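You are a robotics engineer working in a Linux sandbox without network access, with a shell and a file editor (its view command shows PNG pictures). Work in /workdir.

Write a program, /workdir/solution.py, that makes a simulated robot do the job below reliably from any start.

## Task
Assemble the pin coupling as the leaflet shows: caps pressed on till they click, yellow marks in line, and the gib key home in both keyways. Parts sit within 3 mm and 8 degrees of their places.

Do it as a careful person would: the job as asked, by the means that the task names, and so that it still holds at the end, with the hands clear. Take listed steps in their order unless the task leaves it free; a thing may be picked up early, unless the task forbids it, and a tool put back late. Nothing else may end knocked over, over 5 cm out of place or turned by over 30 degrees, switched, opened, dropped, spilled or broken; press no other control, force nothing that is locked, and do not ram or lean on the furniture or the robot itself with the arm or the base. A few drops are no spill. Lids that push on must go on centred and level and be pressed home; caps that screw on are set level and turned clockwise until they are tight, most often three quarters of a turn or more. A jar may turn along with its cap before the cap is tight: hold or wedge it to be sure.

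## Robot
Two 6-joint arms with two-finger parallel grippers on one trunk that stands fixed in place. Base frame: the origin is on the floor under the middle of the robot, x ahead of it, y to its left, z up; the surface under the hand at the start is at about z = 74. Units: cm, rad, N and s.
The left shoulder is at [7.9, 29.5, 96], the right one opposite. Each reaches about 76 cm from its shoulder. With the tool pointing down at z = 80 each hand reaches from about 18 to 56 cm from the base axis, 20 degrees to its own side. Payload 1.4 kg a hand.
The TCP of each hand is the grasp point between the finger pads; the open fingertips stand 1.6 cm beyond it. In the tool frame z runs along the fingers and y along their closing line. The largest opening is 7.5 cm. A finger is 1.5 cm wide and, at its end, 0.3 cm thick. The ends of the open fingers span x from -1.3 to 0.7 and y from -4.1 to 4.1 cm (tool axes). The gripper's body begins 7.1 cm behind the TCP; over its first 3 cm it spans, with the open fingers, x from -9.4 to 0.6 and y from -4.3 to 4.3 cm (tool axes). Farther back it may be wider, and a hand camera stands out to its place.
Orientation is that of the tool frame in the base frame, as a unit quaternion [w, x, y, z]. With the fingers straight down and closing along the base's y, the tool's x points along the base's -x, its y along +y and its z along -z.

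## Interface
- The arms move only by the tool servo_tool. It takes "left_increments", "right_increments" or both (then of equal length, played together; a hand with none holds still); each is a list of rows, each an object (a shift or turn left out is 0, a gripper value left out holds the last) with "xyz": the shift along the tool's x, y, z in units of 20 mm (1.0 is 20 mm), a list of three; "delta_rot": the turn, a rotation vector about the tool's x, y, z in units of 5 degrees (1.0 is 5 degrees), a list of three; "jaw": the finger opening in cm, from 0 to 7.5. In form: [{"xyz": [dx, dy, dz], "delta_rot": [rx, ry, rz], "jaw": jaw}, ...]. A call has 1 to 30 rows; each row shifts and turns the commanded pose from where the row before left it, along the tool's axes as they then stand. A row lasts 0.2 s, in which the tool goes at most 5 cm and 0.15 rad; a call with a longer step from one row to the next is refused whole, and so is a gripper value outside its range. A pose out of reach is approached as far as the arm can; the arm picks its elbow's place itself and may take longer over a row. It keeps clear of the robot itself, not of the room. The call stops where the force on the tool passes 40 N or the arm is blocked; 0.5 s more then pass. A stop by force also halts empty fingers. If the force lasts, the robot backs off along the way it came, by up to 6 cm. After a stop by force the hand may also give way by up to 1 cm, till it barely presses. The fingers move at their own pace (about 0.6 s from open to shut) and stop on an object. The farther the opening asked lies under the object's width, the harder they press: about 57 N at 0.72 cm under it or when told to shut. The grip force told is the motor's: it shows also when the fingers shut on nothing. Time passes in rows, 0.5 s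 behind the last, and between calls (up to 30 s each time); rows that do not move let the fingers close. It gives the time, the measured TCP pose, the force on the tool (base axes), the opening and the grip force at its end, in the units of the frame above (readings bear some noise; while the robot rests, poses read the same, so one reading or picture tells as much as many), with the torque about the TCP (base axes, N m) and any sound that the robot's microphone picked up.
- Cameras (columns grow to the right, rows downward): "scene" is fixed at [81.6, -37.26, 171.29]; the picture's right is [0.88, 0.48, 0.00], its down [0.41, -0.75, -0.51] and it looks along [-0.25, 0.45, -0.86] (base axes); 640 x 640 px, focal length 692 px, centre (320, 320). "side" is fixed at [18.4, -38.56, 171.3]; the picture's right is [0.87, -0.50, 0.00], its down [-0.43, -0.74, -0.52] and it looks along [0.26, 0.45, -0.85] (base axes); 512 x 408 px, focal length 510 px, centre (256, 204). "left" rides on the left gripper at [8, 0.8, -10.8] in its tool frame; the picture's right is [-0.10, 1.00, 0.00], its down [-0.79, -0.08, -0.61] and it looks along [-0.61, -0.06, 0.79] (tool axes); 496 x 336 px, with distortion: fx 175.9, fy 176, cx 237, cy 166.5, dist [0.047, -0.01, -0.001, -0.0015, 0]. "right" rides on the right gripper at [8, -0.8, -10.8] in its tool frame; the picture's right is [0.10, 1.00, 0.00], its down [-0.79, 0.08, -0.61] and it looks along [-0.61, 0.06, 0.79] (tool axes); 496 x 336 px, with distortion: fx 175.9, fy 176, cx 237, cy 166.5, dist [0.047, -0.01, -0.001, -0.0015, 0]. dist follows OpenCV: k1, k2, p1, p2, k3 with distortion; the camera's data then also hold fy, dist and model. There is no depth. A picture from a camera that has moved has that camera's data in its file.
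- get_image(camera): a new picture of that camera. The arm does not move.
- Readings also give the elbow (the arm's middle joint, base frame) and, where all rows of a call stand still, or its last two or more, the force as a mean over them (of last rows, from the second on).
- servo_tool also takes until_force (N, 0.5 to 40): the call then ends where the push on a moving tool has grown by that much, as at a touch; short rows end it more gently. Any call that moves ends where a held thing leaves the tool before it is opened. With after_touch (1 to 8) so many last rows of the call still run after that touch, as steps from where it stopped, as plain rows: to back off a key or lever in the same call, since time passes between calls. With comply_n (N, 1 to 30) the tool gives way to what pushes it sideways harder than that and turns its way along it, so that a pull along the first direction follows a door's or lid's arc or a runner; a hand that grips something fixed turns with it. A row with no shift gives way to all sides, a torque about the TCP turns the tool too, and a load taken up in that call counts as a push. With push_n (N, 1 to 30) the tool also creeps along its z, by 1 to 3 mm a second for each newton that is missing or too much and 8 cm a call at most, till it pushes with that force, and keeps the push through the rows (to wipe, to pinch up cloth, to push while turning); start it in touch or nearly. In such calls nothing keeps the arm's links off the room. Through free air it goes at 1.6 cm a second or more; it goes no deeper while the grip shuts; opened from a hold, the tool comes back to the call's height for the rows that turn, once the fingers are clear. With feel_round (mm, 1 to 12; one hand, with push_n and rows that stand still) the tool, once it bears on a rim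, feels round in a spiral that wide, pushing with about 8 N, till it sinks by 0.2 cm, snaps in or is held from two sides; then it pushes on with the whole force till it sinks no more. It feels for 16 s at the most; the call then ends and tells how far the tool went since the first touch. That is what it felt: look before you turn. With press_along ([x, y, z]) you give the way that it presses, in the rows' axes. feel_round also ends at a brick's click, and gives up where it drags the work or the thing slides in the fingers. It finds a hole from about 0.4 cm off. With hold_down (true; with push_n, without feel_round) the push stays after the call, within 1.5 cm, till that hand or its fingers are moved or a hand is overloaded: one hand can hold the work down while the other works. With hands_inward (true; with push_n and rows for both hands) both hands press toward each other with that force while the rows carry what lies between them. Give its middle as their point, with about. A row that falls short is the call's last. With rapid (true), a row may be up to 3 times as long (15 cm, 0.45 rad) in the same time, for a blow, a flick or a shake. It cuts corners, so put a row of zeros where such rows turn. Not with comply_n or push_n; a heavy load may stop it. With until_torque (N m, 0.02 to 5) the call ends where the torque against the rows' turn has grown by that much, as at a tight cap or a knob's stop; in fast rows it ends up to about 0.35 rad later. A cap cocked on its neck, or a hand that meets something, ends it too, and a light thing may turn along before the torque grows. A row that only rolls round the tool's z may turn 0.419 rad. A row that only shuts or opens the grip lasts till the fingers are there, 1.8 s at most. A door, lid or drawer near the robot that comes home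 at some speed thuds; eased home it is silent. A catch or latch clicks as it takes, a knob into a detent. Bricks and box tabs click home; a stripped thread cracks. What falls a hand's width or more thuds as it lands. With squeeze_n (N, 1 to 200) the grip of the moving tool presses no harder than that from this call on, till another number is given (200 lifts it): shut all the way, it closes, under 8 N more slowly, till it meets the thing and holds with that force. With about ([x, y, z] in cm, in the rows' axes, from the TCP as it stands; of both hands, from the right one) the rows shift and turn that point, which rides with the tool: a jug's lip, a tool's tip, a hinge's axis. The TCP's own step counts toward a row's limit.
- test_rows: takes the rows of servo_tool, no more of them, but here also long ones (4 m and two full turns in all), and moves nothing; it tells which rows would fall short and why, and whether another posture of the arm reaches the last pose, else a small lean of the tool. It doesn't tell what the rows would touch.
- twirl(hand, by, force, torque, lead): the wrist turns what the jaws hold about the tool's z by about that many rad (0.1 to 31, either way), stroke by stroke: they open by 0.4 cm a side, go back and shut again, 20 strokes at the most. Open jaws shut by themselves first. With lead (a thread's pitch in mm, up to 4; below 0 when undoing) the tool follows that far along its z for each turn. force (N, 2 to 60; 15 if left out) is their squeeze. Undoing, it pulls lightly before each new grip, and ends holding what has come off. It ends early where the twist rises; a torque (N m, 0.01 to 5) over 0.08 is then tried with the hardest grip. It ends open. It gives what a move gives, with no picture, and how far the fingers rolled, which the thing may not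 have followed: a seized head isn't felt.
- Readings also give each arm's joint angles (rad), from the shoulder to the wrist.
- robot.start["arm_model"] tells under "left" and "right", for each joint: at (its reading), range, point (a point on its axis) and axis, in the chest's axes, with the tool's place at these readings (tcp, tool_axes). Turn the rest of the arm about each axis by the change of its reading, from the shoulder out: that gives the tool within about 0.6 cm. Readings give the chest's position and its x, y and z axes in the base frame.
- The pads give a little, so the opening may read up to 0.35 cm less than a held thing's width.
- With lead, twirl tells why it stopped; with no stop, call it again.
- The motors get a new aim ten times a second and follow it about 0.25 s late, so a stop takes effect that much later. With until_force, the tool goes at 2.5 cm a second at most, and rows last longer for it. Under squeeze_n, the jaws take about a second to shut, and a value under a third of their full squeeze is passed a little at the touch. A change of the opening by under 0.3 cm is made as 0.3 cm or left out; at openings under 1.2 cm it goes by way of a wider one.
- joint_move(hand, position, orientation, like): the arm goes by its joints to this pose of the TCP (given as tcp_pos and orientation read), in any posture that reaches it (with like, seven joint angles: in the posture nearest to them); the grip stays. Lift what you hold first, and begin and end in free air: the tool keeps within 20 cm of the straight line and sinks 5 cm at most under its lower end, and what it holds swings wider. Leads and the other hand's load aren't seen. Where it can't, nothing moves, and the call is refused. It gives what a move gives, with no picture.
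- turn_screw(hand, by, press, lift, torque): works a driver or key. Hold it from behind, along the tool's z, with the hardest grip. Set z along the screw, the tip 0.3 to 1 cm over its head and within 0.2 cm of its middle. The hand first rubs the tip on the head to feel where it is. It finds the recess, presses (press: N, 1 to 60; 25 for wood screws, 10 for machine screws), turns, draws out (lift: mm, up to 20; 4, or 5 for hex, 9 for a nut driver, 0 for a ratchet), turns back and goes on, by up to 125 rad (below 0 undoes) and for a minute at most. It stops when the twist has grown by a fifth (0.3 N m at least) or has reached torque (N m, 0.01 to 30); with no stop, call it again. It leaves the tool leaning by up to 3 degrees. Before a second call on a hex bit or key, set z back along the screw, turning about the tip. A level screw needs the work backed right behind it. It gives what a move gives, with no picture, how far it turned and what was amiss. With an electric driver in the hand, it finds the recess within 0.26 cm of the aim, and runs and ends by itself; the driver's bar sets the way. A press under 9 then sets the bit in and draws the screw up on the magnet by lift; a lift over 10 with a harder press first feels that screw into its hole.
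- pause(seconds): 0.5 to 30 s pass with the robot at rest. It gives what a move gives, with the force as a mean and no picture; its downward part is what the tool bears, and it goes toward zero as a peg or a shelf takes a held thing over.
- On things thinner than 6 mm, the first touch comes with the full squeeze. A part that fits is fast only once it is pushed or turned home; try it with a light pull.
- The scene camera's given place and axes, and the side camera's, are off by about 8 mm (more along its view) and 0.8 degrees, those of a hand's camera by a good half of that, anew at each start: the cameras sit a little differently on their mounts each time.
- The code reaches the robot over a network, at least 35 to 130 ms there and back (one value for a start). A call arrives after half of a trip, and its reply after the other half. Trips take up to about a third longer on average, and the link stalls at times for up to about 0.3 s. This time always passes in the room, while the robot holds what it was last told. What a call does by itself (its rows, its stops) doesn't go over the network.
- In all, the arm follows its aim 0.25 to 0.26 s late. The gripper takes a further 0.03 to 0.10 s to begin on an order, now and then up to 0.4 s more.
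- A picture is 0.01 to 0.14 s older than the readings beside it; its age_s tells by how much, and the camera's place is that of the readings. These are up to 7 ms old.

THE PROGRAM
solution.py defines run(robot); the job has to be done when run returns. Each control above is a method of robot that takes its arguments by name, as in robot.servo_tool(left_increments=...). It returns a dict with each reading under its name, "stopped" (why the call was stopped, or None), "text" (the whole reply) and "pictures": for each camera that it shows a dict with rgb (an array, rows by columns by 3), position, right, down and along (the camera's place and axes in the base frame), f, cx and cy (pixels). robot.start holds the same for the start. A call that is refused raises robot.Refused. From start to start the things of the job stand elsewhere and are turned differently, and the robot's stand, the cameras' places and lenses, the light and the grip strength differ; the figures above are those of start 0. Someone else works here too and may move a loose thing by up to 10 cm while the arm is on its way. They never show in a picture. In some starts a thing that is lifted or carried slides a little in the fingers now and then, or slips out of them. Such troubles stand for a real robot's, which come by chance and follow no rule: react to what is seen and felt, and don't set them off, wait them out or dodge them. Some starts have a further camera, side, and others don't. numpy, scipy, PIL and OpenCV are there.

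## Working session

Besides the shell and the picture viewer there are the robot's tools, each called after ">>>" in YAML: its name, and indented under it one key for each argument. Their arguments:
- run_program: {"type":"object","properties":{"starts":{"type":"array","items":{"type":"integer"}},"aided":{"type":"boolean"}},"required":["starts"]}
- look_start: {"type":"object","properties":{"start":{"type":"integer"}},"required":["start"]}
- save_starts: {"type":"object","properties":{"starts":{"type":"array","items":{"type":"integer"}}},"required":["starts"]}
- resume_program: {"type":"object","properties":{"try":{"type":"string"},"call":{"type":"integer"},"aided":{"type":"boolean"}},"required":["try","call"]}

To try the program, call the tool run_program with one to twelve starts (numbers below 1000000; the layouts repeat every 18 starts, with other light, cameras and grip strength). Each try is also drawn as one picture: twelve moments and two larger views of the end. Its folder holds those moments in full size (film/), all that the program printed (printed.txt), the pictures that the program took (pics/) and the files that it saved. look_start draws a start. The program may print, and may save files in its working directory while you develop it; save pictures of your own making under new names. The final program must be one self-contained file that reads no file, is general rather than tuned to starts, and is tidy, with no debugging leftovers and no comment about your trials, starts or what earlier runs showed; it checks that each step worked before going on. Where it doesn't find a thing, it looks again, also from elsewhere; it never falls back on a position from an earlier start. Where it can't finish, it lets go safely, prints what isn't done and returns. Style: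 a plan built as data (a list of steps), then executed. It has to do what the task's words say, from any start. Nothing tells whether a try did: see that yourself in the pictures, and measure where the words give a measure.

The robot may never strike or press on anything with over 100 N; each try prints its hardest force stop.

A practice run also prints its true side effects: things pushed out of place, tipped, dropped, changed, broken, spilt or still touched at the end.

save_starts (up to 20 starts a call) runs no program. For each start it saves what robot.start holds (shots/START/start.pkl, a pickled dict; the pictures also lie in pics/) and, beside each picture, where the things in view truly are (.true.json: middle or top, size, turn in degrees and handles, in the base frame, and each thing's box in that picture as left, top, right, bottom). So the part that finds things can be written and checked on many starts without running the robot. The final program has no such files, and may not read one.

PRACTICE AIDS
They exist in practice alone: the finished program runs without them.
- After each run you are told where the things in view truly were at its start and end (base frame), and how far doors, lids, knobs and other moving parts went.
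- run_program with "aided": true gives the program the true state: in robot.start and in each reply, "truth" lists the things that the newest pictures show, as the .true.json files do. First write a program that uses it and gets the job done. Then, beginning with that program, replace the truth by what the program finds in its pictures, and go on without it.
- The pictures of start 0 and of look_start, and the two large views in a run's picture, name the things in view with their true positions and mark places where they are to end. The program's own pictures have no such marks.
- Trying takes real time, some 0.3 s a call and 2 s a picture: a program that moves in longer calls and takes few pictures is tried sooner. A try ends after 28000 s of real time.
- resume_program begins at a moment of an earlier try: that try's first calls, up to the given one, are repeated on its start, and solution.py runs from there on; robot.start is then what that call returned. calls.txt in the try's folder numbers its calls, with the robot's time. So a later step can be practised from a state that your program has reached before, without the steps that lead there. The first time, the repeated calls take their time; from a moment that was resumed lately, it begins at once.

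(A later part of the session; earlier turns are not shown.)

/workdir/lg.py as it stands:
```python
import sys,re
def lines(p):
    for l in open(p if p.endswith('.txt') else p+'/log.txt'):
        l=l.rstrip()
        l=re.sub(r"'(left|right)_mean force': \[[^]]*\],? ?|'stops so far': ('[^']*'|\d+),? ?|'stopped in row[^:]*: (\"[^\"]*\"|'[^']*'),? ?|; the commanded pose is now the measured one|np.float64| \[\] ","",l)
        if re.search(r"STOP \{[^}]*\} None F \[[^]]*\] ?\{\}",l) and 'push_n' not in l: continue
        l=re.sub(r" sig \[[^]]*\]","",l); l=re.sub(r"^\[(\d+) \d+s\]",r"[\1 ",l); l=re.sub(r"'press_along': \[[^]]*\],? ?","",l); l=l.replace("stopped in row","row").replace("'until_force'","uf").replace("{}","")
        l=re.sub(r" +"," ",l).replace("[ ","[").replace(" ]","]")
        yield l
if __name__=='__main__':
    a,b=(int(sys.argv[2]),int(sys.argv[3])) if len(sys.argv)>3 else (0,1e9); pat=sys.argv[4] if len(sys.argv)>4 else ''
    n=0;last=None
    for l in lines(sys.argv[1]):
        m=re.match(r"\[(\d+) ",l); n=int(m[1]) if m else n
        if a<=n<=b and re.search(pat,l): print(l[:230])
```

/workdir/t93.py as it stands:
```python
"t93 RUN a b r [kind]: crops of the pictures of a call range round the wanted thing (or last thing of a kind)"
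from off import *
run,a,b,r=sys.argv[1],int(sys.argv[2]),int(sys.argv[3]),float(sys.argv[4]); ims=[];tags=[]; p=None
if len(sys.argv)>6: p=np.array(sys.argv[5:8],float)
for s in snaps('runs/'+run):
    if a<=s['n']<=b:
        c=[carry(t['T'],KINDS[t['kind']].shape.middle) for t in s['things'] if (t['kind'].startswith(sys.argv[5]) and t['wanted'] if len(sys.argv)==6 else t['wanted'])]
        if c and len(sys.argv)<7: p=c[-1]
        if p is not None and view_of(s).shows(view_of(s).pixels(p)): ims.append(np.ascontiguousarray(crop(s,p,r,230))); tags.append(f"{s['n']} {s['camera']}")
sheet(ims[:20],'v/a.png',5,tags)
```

>>> run_program:
  starts: [136,137,138,139,140,141,142,143,144,145,146,147]

```text
start 136: the program ran to its end; ended at 1112 s after 1071 calls; force stops 0; side effects: none; picture: runs/019_start136/film.png
truly, at the start (base frame, cm): drive pin middle [50.6, 8.3, 76.2], turned 64.0 degrees; brass pin washer middle [45.5, 36.8, 76.2], turned -92.0 degrees; rubber buffer middle [66.3, 9.1, 74.8], turned 34.0 degrees; drive pin middle [36.0, 7.7, 76.2], turned 38.0 degrees; brass pin washer middle [45.3, 32.0, 76.2], turned -92.0 degrees; rubber buffer middle [45.8, -42.0, 74.8], turned 7.0 degrees; drive pin middle [31.4, 21.8, 76.2], turned 22.0 degrees; brass pin washer middle [45.1, 27.2, 76.2], turned -92.0 degrees; rubber buffer middle [40.2, 4.5, 74.8], turned -70.0 degrees; drive pin middle [56.3, 39.3, 76.2], turned 107.0 degrees; brass pin washer middle [44.9, 22.4, 76.2], turned -92.0 degrees; rubber buffer middle [49.9, -20.4, 74.8], turned 32.0 degrees; centring piece middle [60.3, 19.6, 75.4], turned 46.0 degrees; upper coupling half middle [63.9, -14.8, 75.7], turned -17.0 degrees; keywayed shaft middle [53.0, 32.4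, 77.1], turned -169.0 degrees; gib key middle [65.6, 17.4, 76.5], turned -67.0 degrees
truly, at the end (base frame, cm): rubber buffer middle [48.6, 1.5, 80.9], turned 20.0 degrees; rubber buffer middle [48.6, -3.3, 80.9], turned 17.0 degrees; rubber buffer middle [53.4, 1.5, 80.9], turned -85.0 degrees; rubber buffer middle [53.4, -3.3, 80.9], turned 17.0 degrees; upper coupling half middle [51.0, -0.9, 81.9], turned -90.0 degrees; keywayed shaft middle [51.0, -0.9, 83.9], turned -90.0 degrees; gib key middle [51.1, -2.3, 83.0], turned -90.0 degrees; red retaining cap middle [53.4, 1.4, 82.3], turned 98.0 degrees; red retaining cap middle [48.6, -3.4, 82.3], turned 79.0 degrees; red retaining cap middle [53.4, -3.4, 82.3], turned -97.0 degrees; red retaining cap middle [48.6, 1.5, 82.3], turned 107.0 degrees; pin block middle [38.0, 26.0, 75.0], turned -90.0 degrees; washer rail middle [45.2, 29.6, 75.2], turned -92.0 degrees; shaft block middle [63.1, 23.6, 75.0], turned -67.0 degrees
the buffer isn't where it was
the cap doesn't go in
the shaft isn't where it was
The coupling is assembled.

start 137: the program ran to its end; ended at 1697 s after 1342 calls; force stops 0; side effects: none; picture: runs/019_start137/film.png
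truly, at the start (base frame, cm): drive pin middle [37.8, 1.4, 76.2], turned -40.0 degrees; brass pin washer middle [46.4, 23.8, 76.2], turned -86.0 degrees; rubber buffer middle [59.7, -25.7, 74.8], turned 114.0 degrees; drive pin middle [53.9, 27.9, 76.2], turned 90.0 degrees; brass pin washer middle [46.8, 19.0, 76.2], turned -86.0 degrees; rubber buffer middle [40.1, -15.1, 74.8], turned 40.0 degrees; drive pin middle [28.6, -4.1, 76.2], turned -163.0 degrees; brass pin washer middle [47.1, 14.3, 76.2], turned -86.0 degrees; rubber buffer middle [47.4, -31.6, 74.8], turned 13.0 degrees; drive pin middle [46.7, 3.0, 76.2], turned 123.0 degrees; brass pin washer middle [47.5, 9.5, 76.2], turned -86.0 degrees; rubber buffer middle [42.2, -53.0, 74.8], turned -144.0 degrees; centring piece middle [59.6, 29.5, 75.1], turned 176.0 degrees; upper coupling half middle [58.6, -15.5, 75.7], turned -88.0 degrees; keywayed shaft middle [57.1, -3.6, 77.1], turned 81.0 degrees; gib key middle [59.2, 6.6, 76.5], turned -79.0 degrees
truly, at the end (base frame, cm): drive pin middle [43.6, -8.4, 80.2], turned 9.0 degrees; rubber buffer middle [48.4, -8.3, 80.9], turned 114.0 degrees; brass pin washer middle [43.6, -8.3, 79.9], turned -75.0 degrees; rubber buffer middle [48.4, -3.5, 80.9], turned 37.0 degrees; drive pin middle [48.4, -8.3, 80.2], turned 118.0 degrees; rubber buffer middle [43.6, -3.5, 80.9], turned 24.0 degrees; rubber buffer middle [43.6, -8.3, 80.9], turned -86.0 degrees; upper coupling half middle [46.0, -5.9, 81.9], turned -89.0 degrees; keywayed shaft middle [46.0, -5.9, 83.9], turned -92.0 degrees; gib key middle [46.0, -7.3, 83.0], turned -88.0 degrees; red retaining cap middle [48.4, -3.5, 82.3], turned 123.0 degrees; red retaining cap middle [43.6, -3.5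, 82.3], turned -44.0 degrees; red retaining cap middle [48.4, -8.3, 82.3], turned 71.0 degrees; red retaining cap middle [43.6, -8.4, 82.3], turned 84.0 degrees; pin block middle [33.5, 21.9, 75.0], turned -90.0 degrees; washer rail middle [46.9, 16.7, 75.2], turned -86.0 degrees
the centring piece left the fingers
the centring piece left the fingers
the pin left the fingers
the pin isn't where it was
the shaft isn't where it was
the shaft isn't where it was
the gib key doesn't go in
the gib key doesn't go in
The coupling is assembled.

start 138: the program ran to its end; ended at 2642 s after 1921 calls; force stops 1, the hardest at 40 N; side effects: none; picture: runs/019_start138/film.png
truly, at the start (base frame, cm): drive pin middle [76.8, 31.0, 76.2], turned 168.0 degrees; brass pin washer middle [50.1, 40.4, 76.2], turned -110.0 degrees; rubber buffer middle [43.6, 12.3, 74.8], turned -34.0 degrees; drive pin middle [59.3, 43.9, 76.2], turned -102.0 degrees; brass pin washer middle [48.4, 35.9, 76.2], turned -110.0 degrees; rubber buffer middle [39.9, -32.1, 74.8], turned -178.0 degrees; drive pin middle [41.2, 17.2, 76.2], turned -152.0 degrees; brass pin washer middle [46.8, 31.3, 76.2], turned -110.0 degrees; rubber buffer middle [59.0, -15.8, 74.8], turned -102.0 degrees; drive pin middle [32.2, 34.2, 76.2], turned -57.0 degrees; brass pin washer middle [45.2, 26.8, 76.2], turned -110.0 degrees; rubber buffer middle [40.2, 5.9, 74.8], turned 44.0 degrees; centring piece middle [52.7, 11.3, 75.4], turned -170.0 degrees; upper coupling half middle [47.9, -22.1, 75.7], turned 140.0 degrees; keywayed shaft middle [49.7, 51.2, 77.1], turned 92.0 degrees; gib key middle [62.7, 16.3, 76.5], turned -90.0 degrees
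truly, at the end (base frame, cm): drive pin middle [48.6, 1.6, 80.2], turned 136.0 degrees; brass pin washer middle [48.6, 1.7, 79.9], turned -74.0 degrees; rubber buffer middle [53.5, 6.5, 80.9], turned -3.0 degrees; drive pin middle [50.2, 15.1, 75.1], turned -106.0 degrees; brass pin washer middle [50.1, 15.1, 75.1], turned -116.0 degrees; rubber buffer middle [48.6, 1.6, 80.9], turned -152.0 degrees; drive pin middle [53.4, 6.4, 80.2], turned -137.0 degrees; brass pin washer middle [53.3, 1.6, 79.9], turned -132.0 degrees; rubber buffer middle [50.9, 15.7, 75.3], turned -98.0 degrees; drive pin middle [53.4, 1.6, 80.2], turned -101.0 degrees; brass pin washer middle [53.5, 6.5, 79.9], turned -89.0 degrees; rubber buffer middle [53.3, 1.6, 80.9], turned 48.0 degrees; centring piece middle [51.0, 4.0, 79.7], turned -93.0 degrees; upper coupling half middle [47.9, -22.1, 75.7], turned 140.0 degrees; keywayed shaft middle [49.7, 51.2, 77.1], turned 92.0 degrees; gib key middle [62.7, 16.3, 76.5], turned -90.0 degrees
the washer doesn't go in
the cap doesn't go in
the cap doesn't go in
the cap doesn't go in
the cap doesn't go in
the cap doesn't go in
the cap doesn't go in
the cap doesn't go in
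the cap doesn't go in
the cap doesn't go in
the cap doesn't go in
the cap doesn't go in
the cap doesn't go in
the cap doesn't go in
the left hand can't reach that far
the left hand can't reach that far
the cap doesn't go in
the cap could not be put in
Not done: cap 3, cap 4, upper half, shaft, gib key

start 139: the program ran to its end; ended at 774 s after 758 calls; force stops 0; side effects: none; picture: runs/019_start139/film.png
truly, at the start (base frame, cm): drive pin middle [45.9, 10.3, 76.2], turned -161.0 degrees; brass pin washer middle [49.2, 32.0, 76.2], turned -92.0 degrees; rubber buffer middle [41.6, -36.8, 74.8], turned 37.0 degrees; drive pin middle [32.7, 15.0, 76.2], turned -41.0 degrees; brass pin washer middle [49.1, 27.2, 76.2], turned -92.0 degrees; rubber buffer middle [33.3, -7.8, 74.8], turned 117.0 degrees; drive pin middle [42.2, -3.3, 76.2], turned 123.0 degrees; brass pin washer middle [49.0, 22.4, 76.2], turned -92.0 degrees; rubber buffer middle [30.3, -0.3, 74.8], turned 28.0 degrees; drive pin middle [30.7, 5.9, 76.2], turned 19.0 degrees; brass pin washer middle [48.8, 17.6, 76.2], turned -92.0 degrees; rubber buffer middle [40.3, -45.1, 74.8], turned 125.0 degrees; centring piece middle [64.5, 16.2, 75.1], turned -100.0 degrees; upper coupling half middle [59.3, -37.4, 75.7], turned 96.0 degrees; keywayed shaft middle [49.9, 45.3, 77.1], turned -16.0 degrees; gib key middle [60.3, 23.4, 76.5], turned -98.0 degrees
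truly, at the end (base frame, cm): drive pin middle [53.4, 1.4, 80.2], turned -132.0 degrees; brass pin washer middle [48.6, -3.4, 79.9], turned -90.0 degrees; rubber buffer middle [48.6, 1.4, 80.9], turned 68.0 degrees; drive pin middle [48.6, -3.4, 80.2], turned -69.0 degrees; brass pin washer middle [48.6, 1.4, 79.9], turned -105.0 degrees; rubber buffer middle [53.4, 1.4, 80.9], turned 97.0 degrees; brass pin washer middle [53.5, -3.4, 79.9], turned -104.0 degrees; rubber buffer middle [53.5, -3.4, 80.9], turned -16.0 degrees; drive pin middle [48.6, 1.4, 80.2], turned 34.0 degrees; brass pin washer middle [53.4, 1.4, 79.9], turned -62.0 degrees; rubber buffer middle [48.6, -3.4, 80.9], turned -176.0 degrees; centring piece middle [51.0, -1.0, 79.7], turned -115.0 degrees; upper coupling half middle [51.1, -0.9, 81.9], turned -90.0 degrees; keywayed shaft middle [51.1, -0.9, 83.9], turned -90.0 degrees; gib key middle [51.1, -2.4, 83.0], turned -90.0 degrees; red retaining cap middle [53.4, -3.4, 82.3], turned -7.0 degrees
The coupling is assembled.

start 140: the program ran to its end; ended at 834 s after 803 calls; force stops 0; side effects: none; picture: runs/019_start140/film.png
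truly, at the start (base frame, cm): drive pin middle [31.3, 25.2, 76.2], turned 124.0 degrees; brass pin washer middle [48.6, 33.0, 76.2], turned -90.0 degrees; rubber buffer middle [51.2, -50.7, 74.8], turned 126.0 degrees; drive pin middle [40.1, 7.8, 76.2], turned 49.0 degrees; brass pin washer middle [48.6, 28.2, 76.2], turned -90.0 degrees; rubber buffer middle [67.4, -17.8, 74.8], turned 104.0 degrees; drive pin middle [33.9, 3.9, 76.2], turned -81.0 degrees; brass pin washer middle [48.6, 23.4, 76.2], turned -90.0 degrees; rubber buffer middle [40.4, -14.3, 74.8], turned 105.0 degrees; drive pin middle [38.5, -9.8, 76.2], turned 87.0 degrees; brass pin washer middle [48.6, 18.6, 76.2], turned -90.0 degrees; rubber buffer middle [35.1, -18.2, 74.8], turned -144.0 degrees; centring piece middle [67.3, 2.6, 75.1], turned 57.0 degrees; upper coupling half middle [54.6, -37.3, 75.7], turned 112.0 degrees; keywayed shaft middle [67.2, 20.7, 77.1], turned -177.0 degrees; gib key middle [56.5, 4.4, 76.5], turned -104.0 degrees
truly, at the end (base frame, cm): drive pin middle [48.6, -8.4, 80.2], turned 168.0 degrees; brass pin washer middle [48.6, -8.4, 79.9], turned -90.0 degrees; rubber buffer middle [48.6, -8.4, 80.9], turned -172.0 degrees; brass pin washer middle [48.6, -3.6, 79.9], turned -121.0 degrees; rubber buffer middle [53.4, -8.4, 80.9], turned 89.0 degrees; brass pin washer middle [53.4, -8.4, 79.9], turned -107.0 degrees; rubber buffer middle [53.4, -3.6, 80.9], turned 104.0 degrees; drive pin middle [53.4, -3.6, 80.2], turned 85.0 degrees; brass pin washer middle [53.4, -3.6, 79.9], turned -60.0 degrees; rubber buffer middle [48.6, -3.6, 80.9], turned -141.0 degrees; centring piece middle [51.0, -6.0, 79.7], turned 55.0 degrees; upper coupling half middle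 [51.1, -6.0, 81.9], turned -90.0 degrees; keywayed shaft middle [51.1, -5.9, 83.9], turned -90.0 degrees; gib key middle [51.0, -7.4, 83.0], turned -91.0 degrees; red retaining cap middle [48.6, -8.4, 82.3], turned -142.0 degrees; red retaining cap middle [53.4, -3.6, 82.3], turned 106.0 degrees
The coupling is assembled.

start 141: the program ran to its end; ended at 1007 s after 977 calls; force stops 2, the hardest at 40 N; side effects: none; picture: runs/019_start141/film.png
truly, at the start (base frame, cm): drive pin middle [32.8, 11.5, 76.2], turned 66.0 degrees; brass pin washer middle [46.2, 37.3, 76.2], turned -88.0 degrees; rubber buffer middle [53.0, -12.9, 74.8], turned 126.0 degrees; drive pin middle [71.1, 38.1, 76.2], turned 46.0 degrees; brass pin washer middle [46.4, 32.5, 76.2], turned -88.0 degrees; rubber buffer middle [36.0, 2.4, 74.8], turned 16.0 degrees; drive pin middle [35.9, 38.9, 76.2], turned -129.0 degrees; brass pin washer middle [46.5, 27.7, 76.2], turned -88.0 degrees; rubber buffer middle [54.7, -18.9, 74.8], turned -88.0 degrees; drive pin middle [55.0, 8.6, 76.2], turned 101.0 degrees; brass pin washer middle [46.7, 22.9, 76.2], turned -88.0 degrees; rubber buffer middle [36.4, -28.0, 74.8], turned 88.0 degrees; centring piece middle [31.8, 31.9, 75.1], turned -88.0 degrees; upper coupling half middle [53.4, -28.4, 75.7], turned 9.0 degrees; keywayed shaft middle [53.2, 37.0, 77.1], turned -99.0 degrees; gib key middle [68.1, 18.6, 76.5], turned -55.0 degrees
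truly, at the end (base frame, cm): drive pin middle [53.4, -3.4, 80.2], turned 5.0 degrees; brass pin washer middle [48.6, -3.3, 79.9], turned -92.0 degrees; rubber buffer middle [53.4, 1.5, 80.9], turned 144.0 degrees; drive pin middle [48.6, -3.4, 80.2], turned 28.0 degrees; brass pin washer middle [48.6, 1.5, 79.9], turned -124.0 degrees; rubber buffer middle [48.6, 1.5, 80.9], turned 26.0 degrees; drive pin middle [48.6, 1.4, 80.2], turned 179.0 degrees; brass pin washer middle [53.5, -3.4, 79.9], turned -121.0 degrees; rubber buffer middle [53.4, -3.3, 80.9], turned -99.0 degrees; brass pin washer middle [53.4, 1.5, 79.9], turned -58.0 degrees; rubber buffer middle [48.6, -3.3, 80.9], turned 116.0 degrees; centring piece middle [51.0, -1.0, 79.7], turned -120.0 degrees; upper coupling half middle [51.0, -0.9, 81.9], turned -91.0 degrees; keywayed shaft middle [51.0, -0.9, 83.9], turned -92.0 degrees; gib key middle [50.9, -2.3, 83.0], turned -91.0 degrees; red retaining cap middle [48.6, -3.4, 82.3], turned -145.0 degrees
the fingers missed the cap
the fingers missed the cap
the gib key doesn't go in
The coupling is assembled.

start 142: the program ran to its end; ended at 892 s after 771 calls; force stops 0; side effects: none; picture: runs/019_start142/film.png
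truly, at the start (base frame, cm): drive pin middle [60.3, 24.1, 76.2], turned 174.0 degrees; brass pin washer middle [41.9, 36.3, 76.2], turned -89.0 degrees; rubber buffer middle [38.0, -8.6, 74.8], turned -106.0 degrees; drive pin middle [55.5, 8.9, 76.2], turned -114.0 degrees; brass pin washer middle [42.0, 31.5, 76.2], turned -89.0 degrees; rubber buffer middle [50.8, -23.8, 74.8], turned -55.0 degrees; drive pin middle [27.3, 8.1, 76.2], turned -100.0 degrees; brass pin washer middle [42.0, 26.7, 76.2], turned -89.0 degrees; rubber buffer middle [33.8, 6.1, 74.8], turned 73.0 degrees; drive pin middle [43.6, -5.8, 76.2], turned -156.0 degrees; brass pin washer middle [42.1, 21.9, 76.2], turned -89.0 degrees; rubber buffer middle [35.1, -45.6, 74.8], turned 160.0 degrees; centring piece middle [60.6, 13.4, 75.1], turned -29.0 degrees; upper coupling half middle [57.2, -7.1, 75.7], turned -133.0 degrees; keywayed shaft middle [57.1, 44.9, 77.1], turned 53.0 degrees; gib key middle [50.3, 23.9, 76.5], turned -97.0 degrees
truly, at the end (base frame, cm): rubber buffer middle [48.4, 1.7, 80.9], turned -86.0 degrees; rubber buffer middle [43.6, 6.5, 80.9], turned -62.0 degrees; rubber buffer middle [48.4, 6.5, 80.9], turned 116.0 degrees; rubber buffer middle [43.6, 1.7, 80.9], turned -126.0 degrees; centring piece middle [46.0, 4.1, 79.7], turned -43.0 degrees; upper coupling half middle [46.0, 4.1, 81.9], turned -89.0 degrees; keywayed shaft middle [46.1, 4.1, 83.9], turned -94.0 degrees; gib key middle [46.0, 2.7, 83.0], turned -87.0 degrees; red retaining cap middle [48.4, 6.5, 82.3], turned 106.0 degrees; red retaining cap middle [43.6, 6.5, 82.3], turned -59.0 degrees; red retaining cap middle [43.6, 1.6, 82.3], turned 166.0 degrees; red retaining cap middle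 [48.4, 1.6, 82.3], turned -77.0 degrees; pin block middle [33.0, 31.0, 75.0], turned -90.0 degrees; washer rail middle [42.0, 29.1, 75.2], turned -89.0 degrees; shaft block middle [51.1, 30.6, 75.0], turned -98.0 degrees
the cap left the fingers
the upper half left the fingers
The coupling is assembled.

start 143: the program ran to its end; ended at 939 s after 917 calls; force stops 0; side effects: none; picture: runs/019_start143/film.png
truly, at the start (base frame, cm): drive pin middle [64.0, 1.5, 76.2], turned -148.0 degrees; brass pin washer middle [48.6, 29.4, 76.2], turned -100.0 degrees; rubber buffer middle [48.8, -49.7, 74.8], turned 136.0 degrees; drive pin middle [35.4, -9.0, 76.2], turned 154.0 degrees; brass pin washer middle [47.7, 24.7, 76.2], turned -100.0 degrees; rubber buffer middle [37.4, -23.2, 74.8], turned -49.0 degrees; drive pin middle [53.0, 8.9, 76.2], turned 107.0 degrees; brass pin washer middle [46.9, 20.0, 76.2], turned -100.0 degrees; rubber buffer middle [60.1, -22.0, 74.8], turned -11.0 degrees; drive pin middle [32.5, 23.0, 76.2], turned 113.0 degrees; brass pin washer middle [46.0, 15.2, 76.2], turned -100.0 degrees; rubber buffer middle [39.7, -9.5, 74.8], turned 154.0 degrees; centring piece middle [30.4, 18.2, 75.1], turned -2.0 degrees; upper coupling half middle [47.9, -22.0, 75.7], turned -45.0 degrees; keywayed shaft middle [39.0, -2.0, 77.1], turned 105.0 degrees; gib key middle [59.5, 10.2, 76.5], turned -120.0 degrees
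truly, at the end (base frame, cm): brass pin washer middle [48.6, -8.4, 79.9], turned -106.0 degrees; rubber buffer middle [48.6, -8.3, 80.9], turned -163.0 degrees; brass pin washer middle [48.6, -3.5, 79.9], turned -136.0 degrees; rubber buffer middle [48.6, -3.5, 80.9], turned -87.0 degrees; drive pin middle [48.6, -3.6, 80.2], turned 88.0 degrees; rubber buffer middle [53.4, -8.3, 80.9], turned -27.0 degrees; drive pin middle [48.6, -8.4, 80.2], turned 83.0 degrees; rubber buffer middle [53.4, -3.5, 80.9], turned 130.0 degrees; centring piece middle [51.0, -6.0, 79.7], turned -35.0 degrees; upper coupling half middle [51.0, -5.9, 81.9], turned -90.0 degrees; keywayed shaft middle [51.0, -5.9, 83.9], turned -91.0 degrees; gib key middle [51.0, -7.3, 83.0], turned -89.0 degrees; red retaining cap middle [53.4, -3.6, 82.3], turned -53.0 degrees; red retaining cap middle [53.4, -8.4, 82.3], turned 75.0 degrees; red retaining cap middle [48.6, -8.4, 82.3], turned -65.0 degrees; red retaining cap middle [48.6, -3.6, 82.3], turned -72.0 degrees
the fingers missed the pin
the buffer isn't where it was
the cap doesn't go in
The coupling is assembled.

start 144: the program ran to its end; ended at 879 s after 822 calls; force stops 0; side effects: none; picture: runs/019_start144/film.png
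truly, at the start (base frame, cm): drive pin middle [50.2, 20.8, 76.2], turned 7.0 degrees; brass pin washer middle [46.9, 43.9, 76.2], turned -93.0 degrees; rubber buffer middle [64.2, 5.8, 74.8], turned -58.0 degrees; drive pin middle [37.8, 54.5, 76.2], turned -46.0 degrees; brass pin washer middle [46.6, 39.1, 76.2], turned -93.0 degrees; rubber buffer middle [49.4, -28.2, 74.8], turned 151.0 degrees; drive pin middle [39.2, 22.4, 76.2], turned -52.0 degrees; brass pin washer middle [46.4, 34.3, 76.2], turned -93.0 degrees; rubber buffer middle [59.6, -5.1, 74.8], turned 113.0 degrees; drive pin middle [43.5, 16.4, 76.2], turned -126.0 degrees; brass pin washer middle [46.1, 29.5, 76.2], turned -93.0 degrees; rubber buffer middle [48.1, -9.7, 74.8], turned 7.0 degrees; centring piece middle [64.9, 24.8, 75.1], turned 125.0 degrees; upper coupling half middle [64.4, -18.5, 75.7], turned 171.0 degrees; keywayed shaft middle [49.2, 57.2, 77.1], turned 2.0 degrees; gib key middle [56.8, 32.4, 76.5], turned -99.0 degrees
truly, at the end (base frame, cm): drive pin middle [53.4, 11.5, 80.2], turned 5.0 degrees; brass pin washer middle [48.6, 6.7, 79.9], turned -88.0 degrees; rubber buffer middle [53.4, 11.5, 80.9], turned 14.0 degrees; drive pin middle [48.6, 6.6, 80.2], turned -60.0 degrees; brass pin washer middle [48.6, 11.4, 79.9], turned -113.0 degrees; rubber buffer middle [48.6, 6.7, 80.9], turned -167.0 degrees; drive pin middle [48.6, 11.4, 80.2], turned -61.0 degrees; brass pin washer middle [53.4, 6.6, 79.9], turned -133.0 degrees; rubber buffer middle [53.4, 6.7, 80.9], turned 100.0 degrees; drive pin middle [53.4, 6.6, 80.2], turned -140.0 degrees; brass pin washer middle [53.4, 11.5, 79.9], turned -76.0 degrees; rubber buffer middle [48.6, 11.5, 80.9], turned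 42.0 degrees; centring piece middle [51.0, 9.1, 79.7], turned 95.0 degrees; upper coupling half middle [51.0, 9.1, 81.9], turned -90.0 degrees; keywayed shaft middle [51.0, 9.1, 83.9], turned -92.0 degrees; gib key middle [51.0, 7.7, 83.0], turned -90.0 degrees
The coupling is assembled.

start 145: the program ran to its end; ended at 375 s after 266 calls; force stops 0; side effects: none; picture: runs/019_start145/film.png
truly, at the start (base frame, cm): drive pin middle [29.3, 29.2, 76.2], turned 81.0 degrees; brass pin washer middle [47.7, 34.2, 76.2], turned -102.0 degrees; rubber buffer middle [34.2, -19.4, 74.8], turned -138.0 degrees; drive pin middle [62.2, 3.0, 76.2], turned 83.0 degrees; brass pin washer middle [46.7, 29.5, 76.2], turned -102.0 degrees; rubber buffer middle [67.7, 2.8, 74.8], turned 179.0 degrees; drive pin middle [41.6, 8.7, 76.2], turned 162.0 degrees; brass pin washer middle [45.7, 24.8, 76.2], turned -102.0 degrees; rubber buffer middle [40.8, -23.4, 74.8], turned -127.0 degrees; drive pin middle [58.8, 1.7, 74.8], turned -122.0 degrees; brass pin washer middle [44.8, 20.1, 76.2], turned -102.0 degrees; rubber buffer middle [32.6, -23.8, 74.8], turned 88.0 degrees; centring piece middle [55.2, 19.8, 75.1], turned 152.0 degrees; upper coupling half middle [49.4, -13.8, 75.7], turned 68.0 degrees; keywayed shaft middle [65.5, 42.7, 77.1], turned -138.0 degrees; gib key middle [59.9, 22.2, 76.5], turned -88.0 degrees
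truly, at the end (base frame, cm): drive pin middle [48.6, 6.4, 80.2], turned 96.0 degrees; brass pin washer middle [47.7, 34.2, 76.2], turned -102.0 degrees; rubber buffer middle [34.2, -19.4, 74.8], turned -138.0 degrees; drive pin middle [53.4, 6.4, 80.2], turned 113.0 degrees; brass pin washer middle [46.7, 29.5, 76.2], turned -102.0 degrees; rubber buffer middle [67.7, 2.8, 74.8], turned 179.0 degrees; drive pin middle [53.4, 1.6, 80.2], turned 163.0 degrees; brass pin washer middle [45.7, 24.8, 76.2], turned -102.0 degrees; rubber buffer middle [40.8, -23.4, 74.8], turned -127.0 degrees; drive pin middle [58.8, 1.7, 74.8], turned -122.0 degrees; brass pin washer middle [44.8, 20.1, 76.2], turned -102.0 degrees; rubber buffer middle [32.6, -23.8, 74.8], turned 88.0 degrees; centring piece middle [51.0, 4.0, 79.7], turned 109.0 degrees; upper coupling half middle [49.4, -13.8, 75.7], turned 68.0 degrees; keywayed shaft middle [65.5, 42.7, 77.1], turned -138.0 degrees; gib key middle [59.9, 22.2, 76.5], turned -88.0 degrees
the centring piece isn't where it was
no pin can be found or reached
Not done: pin 4, washer 1, washer 2, washer 3, washer 4, buffer 1, buffer 2, buffer 3, buffer 4, cap 1, cap 2, cap 3, cap 4, upper half, shaft, gib key

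start 146: the program ran to its end; ended at 756 s after 727 calls; force stops 0; side effects: none; picture: runs/019_start146/film.png
truly, at the start (base frame, cm): drive pin middle [58.6, -6.1, 76.2], turned -134.0 degrees; brass pin washer middle [39.4, 27.2, 76.2], turned -85.0 degrees; rubber buffer middle [53.7, 5.2, 74.8], turned -130.0 degrees; drive pin middle [46.2, 4.6, 76.2], turned -156.0 degrees; brass pin washer middle [39.8, 22.4, 76.2], turned -85.0 degrees; rubber buffer middle [36.1, -4.9, 74.8], turned 32.0 degrees; drive pin middle [60.1, 23.0, 76.2], turned -34.0 degrees; brass pin washer middle [40.3, 17.6, 76.2], turned -85.0 degrees; rubber buffer middle [53.9, -44.6, 74.8], turned 145.0 degrees; drive pin middle [60.1, 5.5, 76.2], turned -39.0 degrees; brass pin washer middle [40.7, 12.9, 76.2], turned -85.0 degrees; rubber buffer middle [34.2, -48.9, 74.8], turned -142.0 degrees; centring piece middle [49.1, 10.7, 75.1], turned -34.0 degrees; upper coupling half middle [34.1, -21.8, 75.7], turned 179.0 degrees; keywayed shaft middle [39.3, 2.7, 77.1], turned 25.0 degrees; gib key middle [53.4, 12.7, 76.5], turned -92.0 degrees
truly, at the end (base frame, cm): brass pin washer middle [43.6, -8.4, 79.9], turned -77.0 degrees; rubber buffer middle [48.4, -3.5, 80.9], turned -171.0 degrees; drive pin middle [48.4, -3.6, 80.2], turned -170.0 degrees; brass pin washer middle [43.6, -3.6, 79.9], turned -104.0 degrees; rubber buffer middle [48.4, -8.3, 80.9], turned -10.0 degrees; drive pin middle [43.6, -8.4, 80.2], turned -110.0 degrees; brass pin washer middle [48.4, -8.4, 79.9], turned -104.0 degrees; rubber buffer middle [43.6, -3.5, 80.9], turned 176.0 degrees; drive pin middle [43.6, -3.6, 80.2], turned -54.0 degrees; brass pin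 washer middle [48.4, -3.5, 79.9], turned -119.0 degrees; rubber buffer middle [43.6, -8.4, 80.9], turned -90.0 degrees; centring piece middle [46.0, -6.0, 79.7], turned -81.0 degrees; upper coupling half middle [46.0, -5.9, 81.9], turned -90.0 degrees; keywayed shaft middle [46.0, -5.9, 83.9], turned -92.0 degrees; gib key middle [46.0, -7.3, 83.0], turned -89.0 degrees; red retaining cap middle [43.6, -3.6, 82.3], turned -81.0 degrees
The coupling is assembled.

start 147: the program ran to its end; ended at 837 s after 823 calls; force stops 0; side effects: none; picture: runs/019_start147/film.png
truly, at the start (base frame, cm): drive pin middle [43.6, 11.6, 76.2], turned 29.0 degrees; brass pin washer middle [49.5, 27.3, 76.2], turned -93.0 degrees; rubber buffer middle [34.3, -25.3, 74.8], turned -138.0 degrees; drive pin middle [34.7, 0.8, 76.2], turned 91.0 degrees; brass pin washer middle [49.2, 22.5, 76.2], turned -93.0 degrees; rubber buffer middle [54.7, -42.9, 74.8], turned -160.0 degrees; drive pin middle [68.2, 20.7, 76.2], turned 169.0 degrees; brass pin washer middle [49.0, 17.7, 76.2], turned -93.0 degrees; rubber buffer middle [48.8, -22.7, 74.8], turned -117.0 degrees; drive pin middle [39.2, -22.0, 76.2], turned -147.0 degrees; brass pin washer middle [48.7, 13.0, 76.2], turned -93.0 degrees; rubber buffer middle [33.3, -38.9, 74.8], turned 68.0 degrees; centring piece middle [66.5, 2.2, 75.1], turned 161.0 degrees; upper coupling half middle [60.6, -28.7, 75.7], turned -48.0 degrees; keywayed shaft middle [69.3, 15.5, 77.1], turned 87.0 degrees; gib key middle [56.1, 8.4, 76.5], turned -94.0 degrees
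truly, at the end (base frame, cm): drive pin middle [48.6, -8.6, 80.1], turned -18.0 degrees; brass pin washer middle [48.5, -13.4, 79.9], turned -88.0 degrees; rubber buffer middle [53.4, -13.4, 80.9], turned -155.0 degrees; drive pin middle [53.4, -13.4, 80.2], turned 45.0 degrees; brass pin washer middle [48.6, -8.6, 79.9], turned -135.0 degrees; rubber buffer middle [48.6, -13.3, 80.9], turned -132.0 degrees; drive pin middle [48.6, -13.4, 80.2], turned 156.0 degrees; brass pin washer middle [53.3, -13.4, 79.9], turned -137.0 degrees; rubber buffer middle [53.4, -8.6, 80.9], turned -97.0 degrees; drive pin middle [53.4, -8.6, 80.2], turned -133.0 degrees; brass pin washer middle [53.4, -8.6, 79.9], turned -106.0 degrees; rubber buffer middle [48.6, -8.5, 80.9], turned 83.0 degrees; centring piece middle [51.0, -11.0, 79.7], turned 160.0 degrees; upper coupling half middle [51.0, -10.9, 81.9], turned -91.0 degrees; keywayed shaft middle [51.0, -10.9, 83.9], turned -91.0 degrees; gib key middle [51.0, -12.3, 83.0], turned -91.0 degrees
the left hand can't reach that far
The coupling is assembled.
```

```bash
cd /workdir; L="python3 -W ignore lg.py"; $L runs/019_start138 0 2000 'STEP|TROUBLE|heard|AGAIN' | cut -c1-150 | uniq | head -48
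```

```text
[29 STEP centring piece
[95 STEP pin 1
[127 STEP pin 2
[167 STEP pin 3
[201 STEP pin 4
[240 STEP washer 1
[278 STEP washer 2
[311 STEP washer 3
[343 STEP washer 4
[423 TROUBLE the washer doesn't go in
[483 STEP buffer 1
[520 STEP buffer 2
[558 STEP buffer 3
[600 AGAIN buffer [0. 0. 8.]
[623 STEP buffer 4
[660 STEP cap 1
[683 STOP {'push_n': 25, } None F [-6.9 3.4 22.4]{'heard': 'snap'}
[690 STEP cap 2
[733 STOP {'push_n': 25, } None F [-14. -8. 23.2]{'heard': 'snap'}
[741 STEP cap 3
[812 TROUBLE the cap doesn't go in
[890 TROUBLE the cap doesn't go in
[965 TROUBLE the cap doesn't go in
[1050 TROUBLE the cap doesn't go in
[1126 TROUBLE the cap doesn't go in
[1202 TROUBLE the cap doesn't go in
[1282 TROUBLE the cap doesn't go in
[1360 TROUBLE the cap doesn't go in
[1439 TROUBLE the cap doesn't go in
[1516 TROUBLE the cap doesn't go in
[1583 TROUBLE the cap doesn't go in
[1677 TROUBLE the cap doesn't go in
[1759 TROUBLE the cap doesn't go in
[1797 TROUBLE the left hand can't reach that far
[1832 TROUBLE the left hand can't reach that far
[1912 TROUBLE the cap doesn't go in
```

```bash
cd /workdir; L="python3 -W ignore lg.py"; $L runs/019_start145 0 2000 'STEP|TROUBLE|FOUND|INSPECT|PICK|SEARCHED|forget pin' | sed -e "s/('lower.*key ra[^)]*)//" | cut -c1-330 | uniq | head -48
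```

```text
[29 FOUND ('pin', array([59.1 , 1.42, 74.72]), 'axis', array([0.92, -0.36, -0.15]), 1.02, [None, None, None])
[29 SEARCHED [, ('washer', [45, 20], 1.4), ('washer', [46, 25], 1.4), 
[29 STEP centring piece
[29 PICK centring piece [55.28 19.64 73.98] left tilt 25 head -15 open 4.6 cost 0.5
[31 TROUBLE the centring piece isn't where it was
[41 FOUND ('centring piece', array([51.5 , 26.24, 75.1]), 'axis', array([-0., -0., 1.]), 1.84, [0.8, 0.63, 0.88])
[41 FOUND ('gib key', array([95.86, 15.05, 74.74]), 'axis', array([-0.88, -0.4 , 0.27]), 1.12, [None, None, 0.64])
[41 FOUND ('washer', array([46.69, 3.58, 79.4]), 'axis', array([-0., -0., 1.]), 0.99, [0.43, None, None])
[41 SEARCHED [, ('washer', [45, 20], 1.6), ('washer', [46, 25], 1.5), 
[47 INSPECTED ('centring piece', array([51.5 , 26.23, 75.11]), 'axis', array([-0., -0., 1.]), 1.88, [0.89, 0.9, 0.87])
[47 PICK centring piece [51.5 26.24 74.01] left tilt 25 head 15 open 4.6 cost 0.4
[85 STEP pin 1
[94 forget pin [57.03 2.25 75.05]
[94 INSPECTED ('gib key', array([59.25, 1.79, 74.58]), 'axis', array([-0.76, 0.63, 0.18]), 1.27, [0.42, 0.56, 0.51])
[94 PICK pin [62.3 2.68 73.98] left tilt 40 head -30 open 2.4 cost 1.2
[120 STEP pin 2
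[120 PICK pin [41.7 8.53 74.01] left tilt 25 head -30 open 2.4 cost 0.3
[147 STEP pin 3
[147 PICK pin [29.42 29.15 74.01] left tilt 15 head -45 open 2.4 cost 0.3
[181 STEP pin 4
[210 SEARCHED [, ('washer', [45, 20], 1.4), ('washer', [46, 25], 1.4),
[238 FOUND ('gib key', array([59.11, 1.38, 74.3]), 'axis', array([-1. , 0.03, 0.]), 1.37, [0.44, None, None])
[238 SEARCHED [, ('washer', [45, 20], 1.4), ('washer', [46, 25], 1.4),
[266 SEARCHED [, ('washer', [45, 20], 1.4), ('washer', [46, 25], 1.4),
```

```bash
cd /workdir; L="python3 -W ignore lg.py"; $L runs/019_start138 623 822 'PICK|PUT|STOP|obs|judge|insert|picked|SLIP|STEP' | sed -e 's/low:[0-9./]* //g' | cut -c1-150 | uniq | awk 'NR>22' | head -64; python3 -W ignore t93.py 019_start145 2 94 4 58.8 1.7 74.8 2>&1 | tail -3
```

```text
[676 obs off [-0.38 2.56 24.41] lean 1.1 pin:0.63/1 cap:0.72/2 | cap:0.58/6
[679 obs off [-0.18 -0.29 11.55] lean 1.9 pin:0.49/0 cap:0.67/3 | cap:0.44/0
[680 STOP {uf: 8.0} row 8 (left hand): force F [-0.3 0. 1.6]
[682 obs off [0.13 0.06 1.02] lean 0.5 pin:0.76/1 cap:0.68/1 | low:0.73/3
[682 insert -> True {'feel': False}
[683 STOP {'push_n': 25, } None F [-6.9 3.4 22.4]{'heard': 'snap'}
[686 obs off [3.82 -2.13 -0.17] lean 1.7 pin:0.50/2 cap:0.68/4 | low:0.71/2
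[690 obs off [-0.02 0.05 -0.99] lean 0.0 pin:0.94/2 cap:0.80/2 | cap:0.58/1
[690 judge 1.79 [1.85, 1.59] at [-0.05 0.04 -0.99] lean 0
[690 STEP cap 2
[690 PICK cap [48.11 -9.52 73.94] right tilt 33 head 30 open 3.0 cost 1.3
[700 picked w 1.49 grip err mm/deg [-0.51 -0. -0.71 -0. -0.54 0.08]
[702 PUT cap [53.67 2.04 81.74] (0.6,) pin
[706 obs off [-0.99 -1.68 20.98] lean 0.3 pin:0.60/1 cap:0.76/2 | pin:0.26/0 cap:0.83/12
[709 obs off [1.03 -0.36 12.47] lean 0.7 pin:0.48/0 cap:0.75/3 | low:0.77/1
[710 STOP {uf: 8.0} row 7 (right hand): force F [-4. -2.3 -1.3]
[712 obs off [2.53 1.81 7.25] lean 0.3 pin:0.47/1 cap:0.70/1 | pin:0.30/0 cap:0.36/3
[712 insert -> False {'feel': False}
[716 obs off [-1.14 -0.86 18.3] lean 1.2 pin:0.58/1 cap:0.73/2 | pin:0.32/0
[719 obs off [-0.52 -0.77 13.11] lean 0.6 pin:0.46/0 cap:0.71/2 | pin:0.28/0 cap:0.83/4
[722 obs off [1.8 0.45 12.65] lean 0.5 pin:0.46/1 cap:0.69/3 | pin:0.25/0
[725 obs off [0.09 -0.77 9.16] lean 1.0 pin:0.33/1 cap:0.68/1 | low:0.77/1
[726 STOP {uf: 8.0} row 6 (right hand): force F [-4.7 -2.9 2.8]
[728 obs off [3.11 2. 5.26] lean 0.2 cap:0.63/0 | low:0.77/2
[729 STOP {'push_n': 12.0, 'feel_round': 3} None F [-8. -5.2 9.6]{'the right tool went since the first touch': [0.03, -0.07, -0.43]}
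[732 obs off [2.4 1.22 0.55] lean 1.2 cap:0.64/0 | low:0.76/1
[732 insert -> True {'feel': True}
[733 STOP {'push_n': 25, } None F [-14. -8. 23.2]{'heard': 'snap'}
[736 obs off [4.39 2.33 -0.07] lean 0.9 pin:0.34/0 cap:0.64/3 | low:0.76/1
[741 obs off [-0.04 -0.16 -0.95] lean 0.0 pin:1.03/8 cap:0.78/1 | cap:0.43/2
[741 judge 1.76 [1.84, 1.41] at [-0.09 -0.11 -0.95] lean 1
[741 STEP cap 3
[741 PICK cap [42. -3.79 73.97] left tilt 25 head -45 open 3.0 cost 1.1
[751 picked w 1.51 grip err mm/deg [-0.79 0. -0.97 0. -0. -0.16]
[753 PUT cap [48.79 6.88 81.86] (0.6,) pin
[757 obs off [-0.58 4.32 22.21] lean 1.0 pin:0.62/1 cap:0.55/1 | cap:0.56/8
[760 obs off [0.05 -1.5 17.41] lean 0.9 pin:0.61/1 cap:0.39/2 | cap:0.36/2
[763 obs off [-0.5 -1.23 10.68] lean 1.0 pin:0.43/0 cap:0.41/1 | low:0.68/1
[766 obs off [0.39 0.18 10.41] lean 1.1 pin:0.49/1 cap:0.46/1 | low:0.67/0
[767 STOP {uf: 8.0} row 6 (left hand): force F [2.5 -1. -0.3]
[769 obs off [-0.28 0.29 4.11] lean 1.6 pin:0.57/1 cap:0.61/0 | low:0.68/1
[769 insert -> True {'feel': False}
[770 STOP {'push_n': 25, } None F [-0.5 1.8 21.9]
[773 obs off [4.07 -2.58 1.33] lean 1.4 cap:0.23/2 | low:0.66/1
[777 obs off [-1.92 0.29 18.86] lean 0.3 | low:0.67/1
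[779 SLIP cap own
[780 obs off [2.91 -0.49 21.73] lean 0.5 cap:0.38/5 | low:0.68/2
[783 obs off [10.28 -6.08 17.25] lean 2.3 cap:0.57/1 | low:0.67/2
[786 obs off [9.33 -6.73 17.1] lean 2.1 cap:0.54/3 | low:0.66/1
[787 STOP {uf: 8.0} row 14 (left hand): force F [-5.3 2.2 -4.8]
[789 obs off [19.78 -12.14 6.96] lean 5.1 cap:0.29/1 | low:0.66/5
[790 STOP {'push_n': 12.0, 'feel_round': 3} row 5 (left hand): it sank and bears again, or is held from two sides F [-3.9 1.6 -2.8]{'the left tool wen
[791 SLIP cap own
[792 obs off [24.47 -5.19 -5.69] lean 8.6 cap:0.49/2 | cap:0.39/3
[792 insert -> False {'feel': True}
[796 obs off [-1.19 -4.78 24.33] lean 0.7 pin:0.35/1 cap:0.40/2 | low:0.66/3
[798 SLIP cap own
[799 obs off [0.31 -0.49 20.16] lean 3.5 pin:0.34/2 cap:0.63/5 | low:0.67/4
[802 obs off [0.81 1.05 9.68] lean 1.2 pin:0.29/1 cap:0.43/1 | low:0.65/2
[805 obs off [-0.49 -0.36 10.07] lean 0.8 pin:0.31/1 cap:0.42/0 | low:0.66/2
[806 STOP {uf: 8.0} row 8 (left hand): force F [-1.8 1.2 3.]
[808 obs off [1.3 -1.89 -0.72] lean 1.4 pin:0.58/1 cap:0.51/2 | low:0.62/4
[808 insert -> True {'feel': True}
[809 STOP {'push_n': 25, } row 5 (left hand): the force on the tool passed its limit at 40 N (the readings are from after the stop) F [-3. 2.5 1.1]
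```

View /workdir/v/a.png

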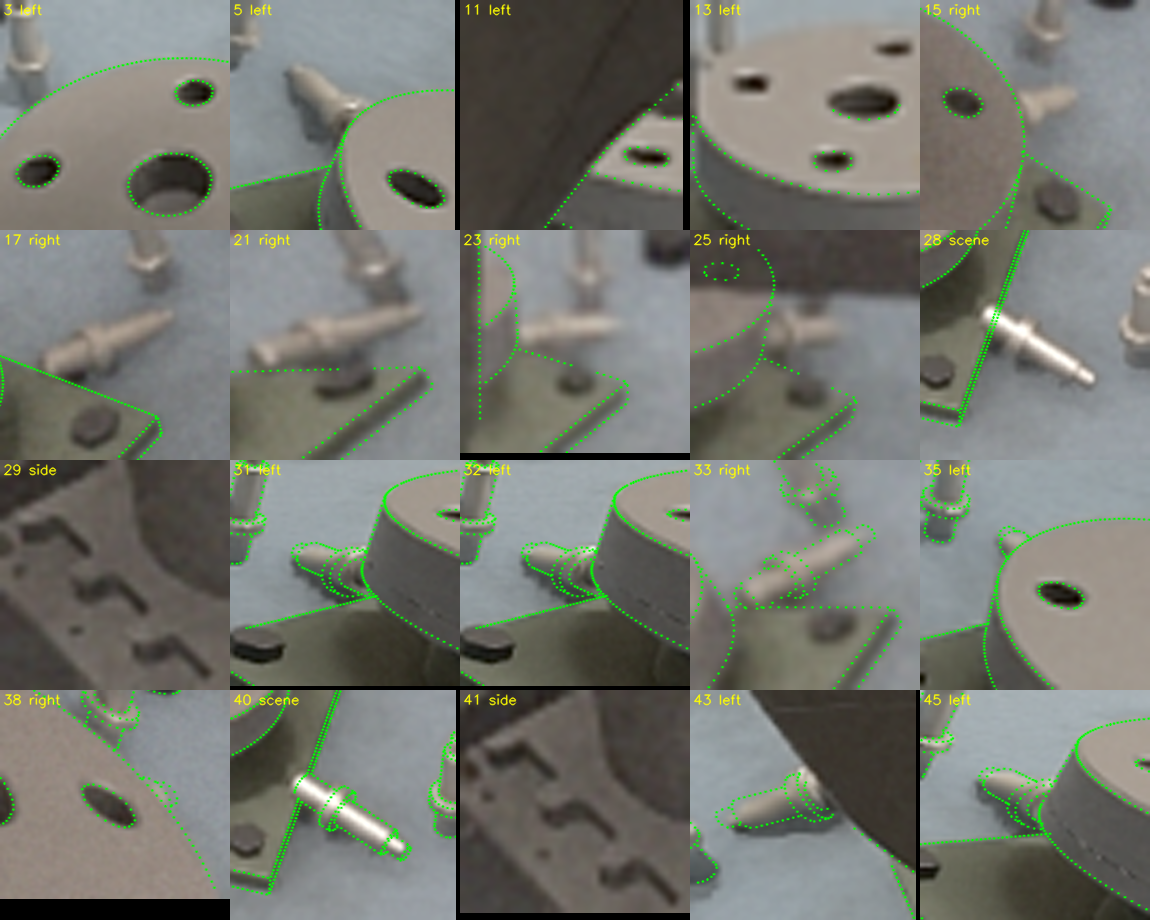

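```bash
cd /workdir; python3 -W ignore t93.py 019_start138 765 800 5 48.8 6.8 82 2>&1 | tail -3
```

```text
(no output)
```

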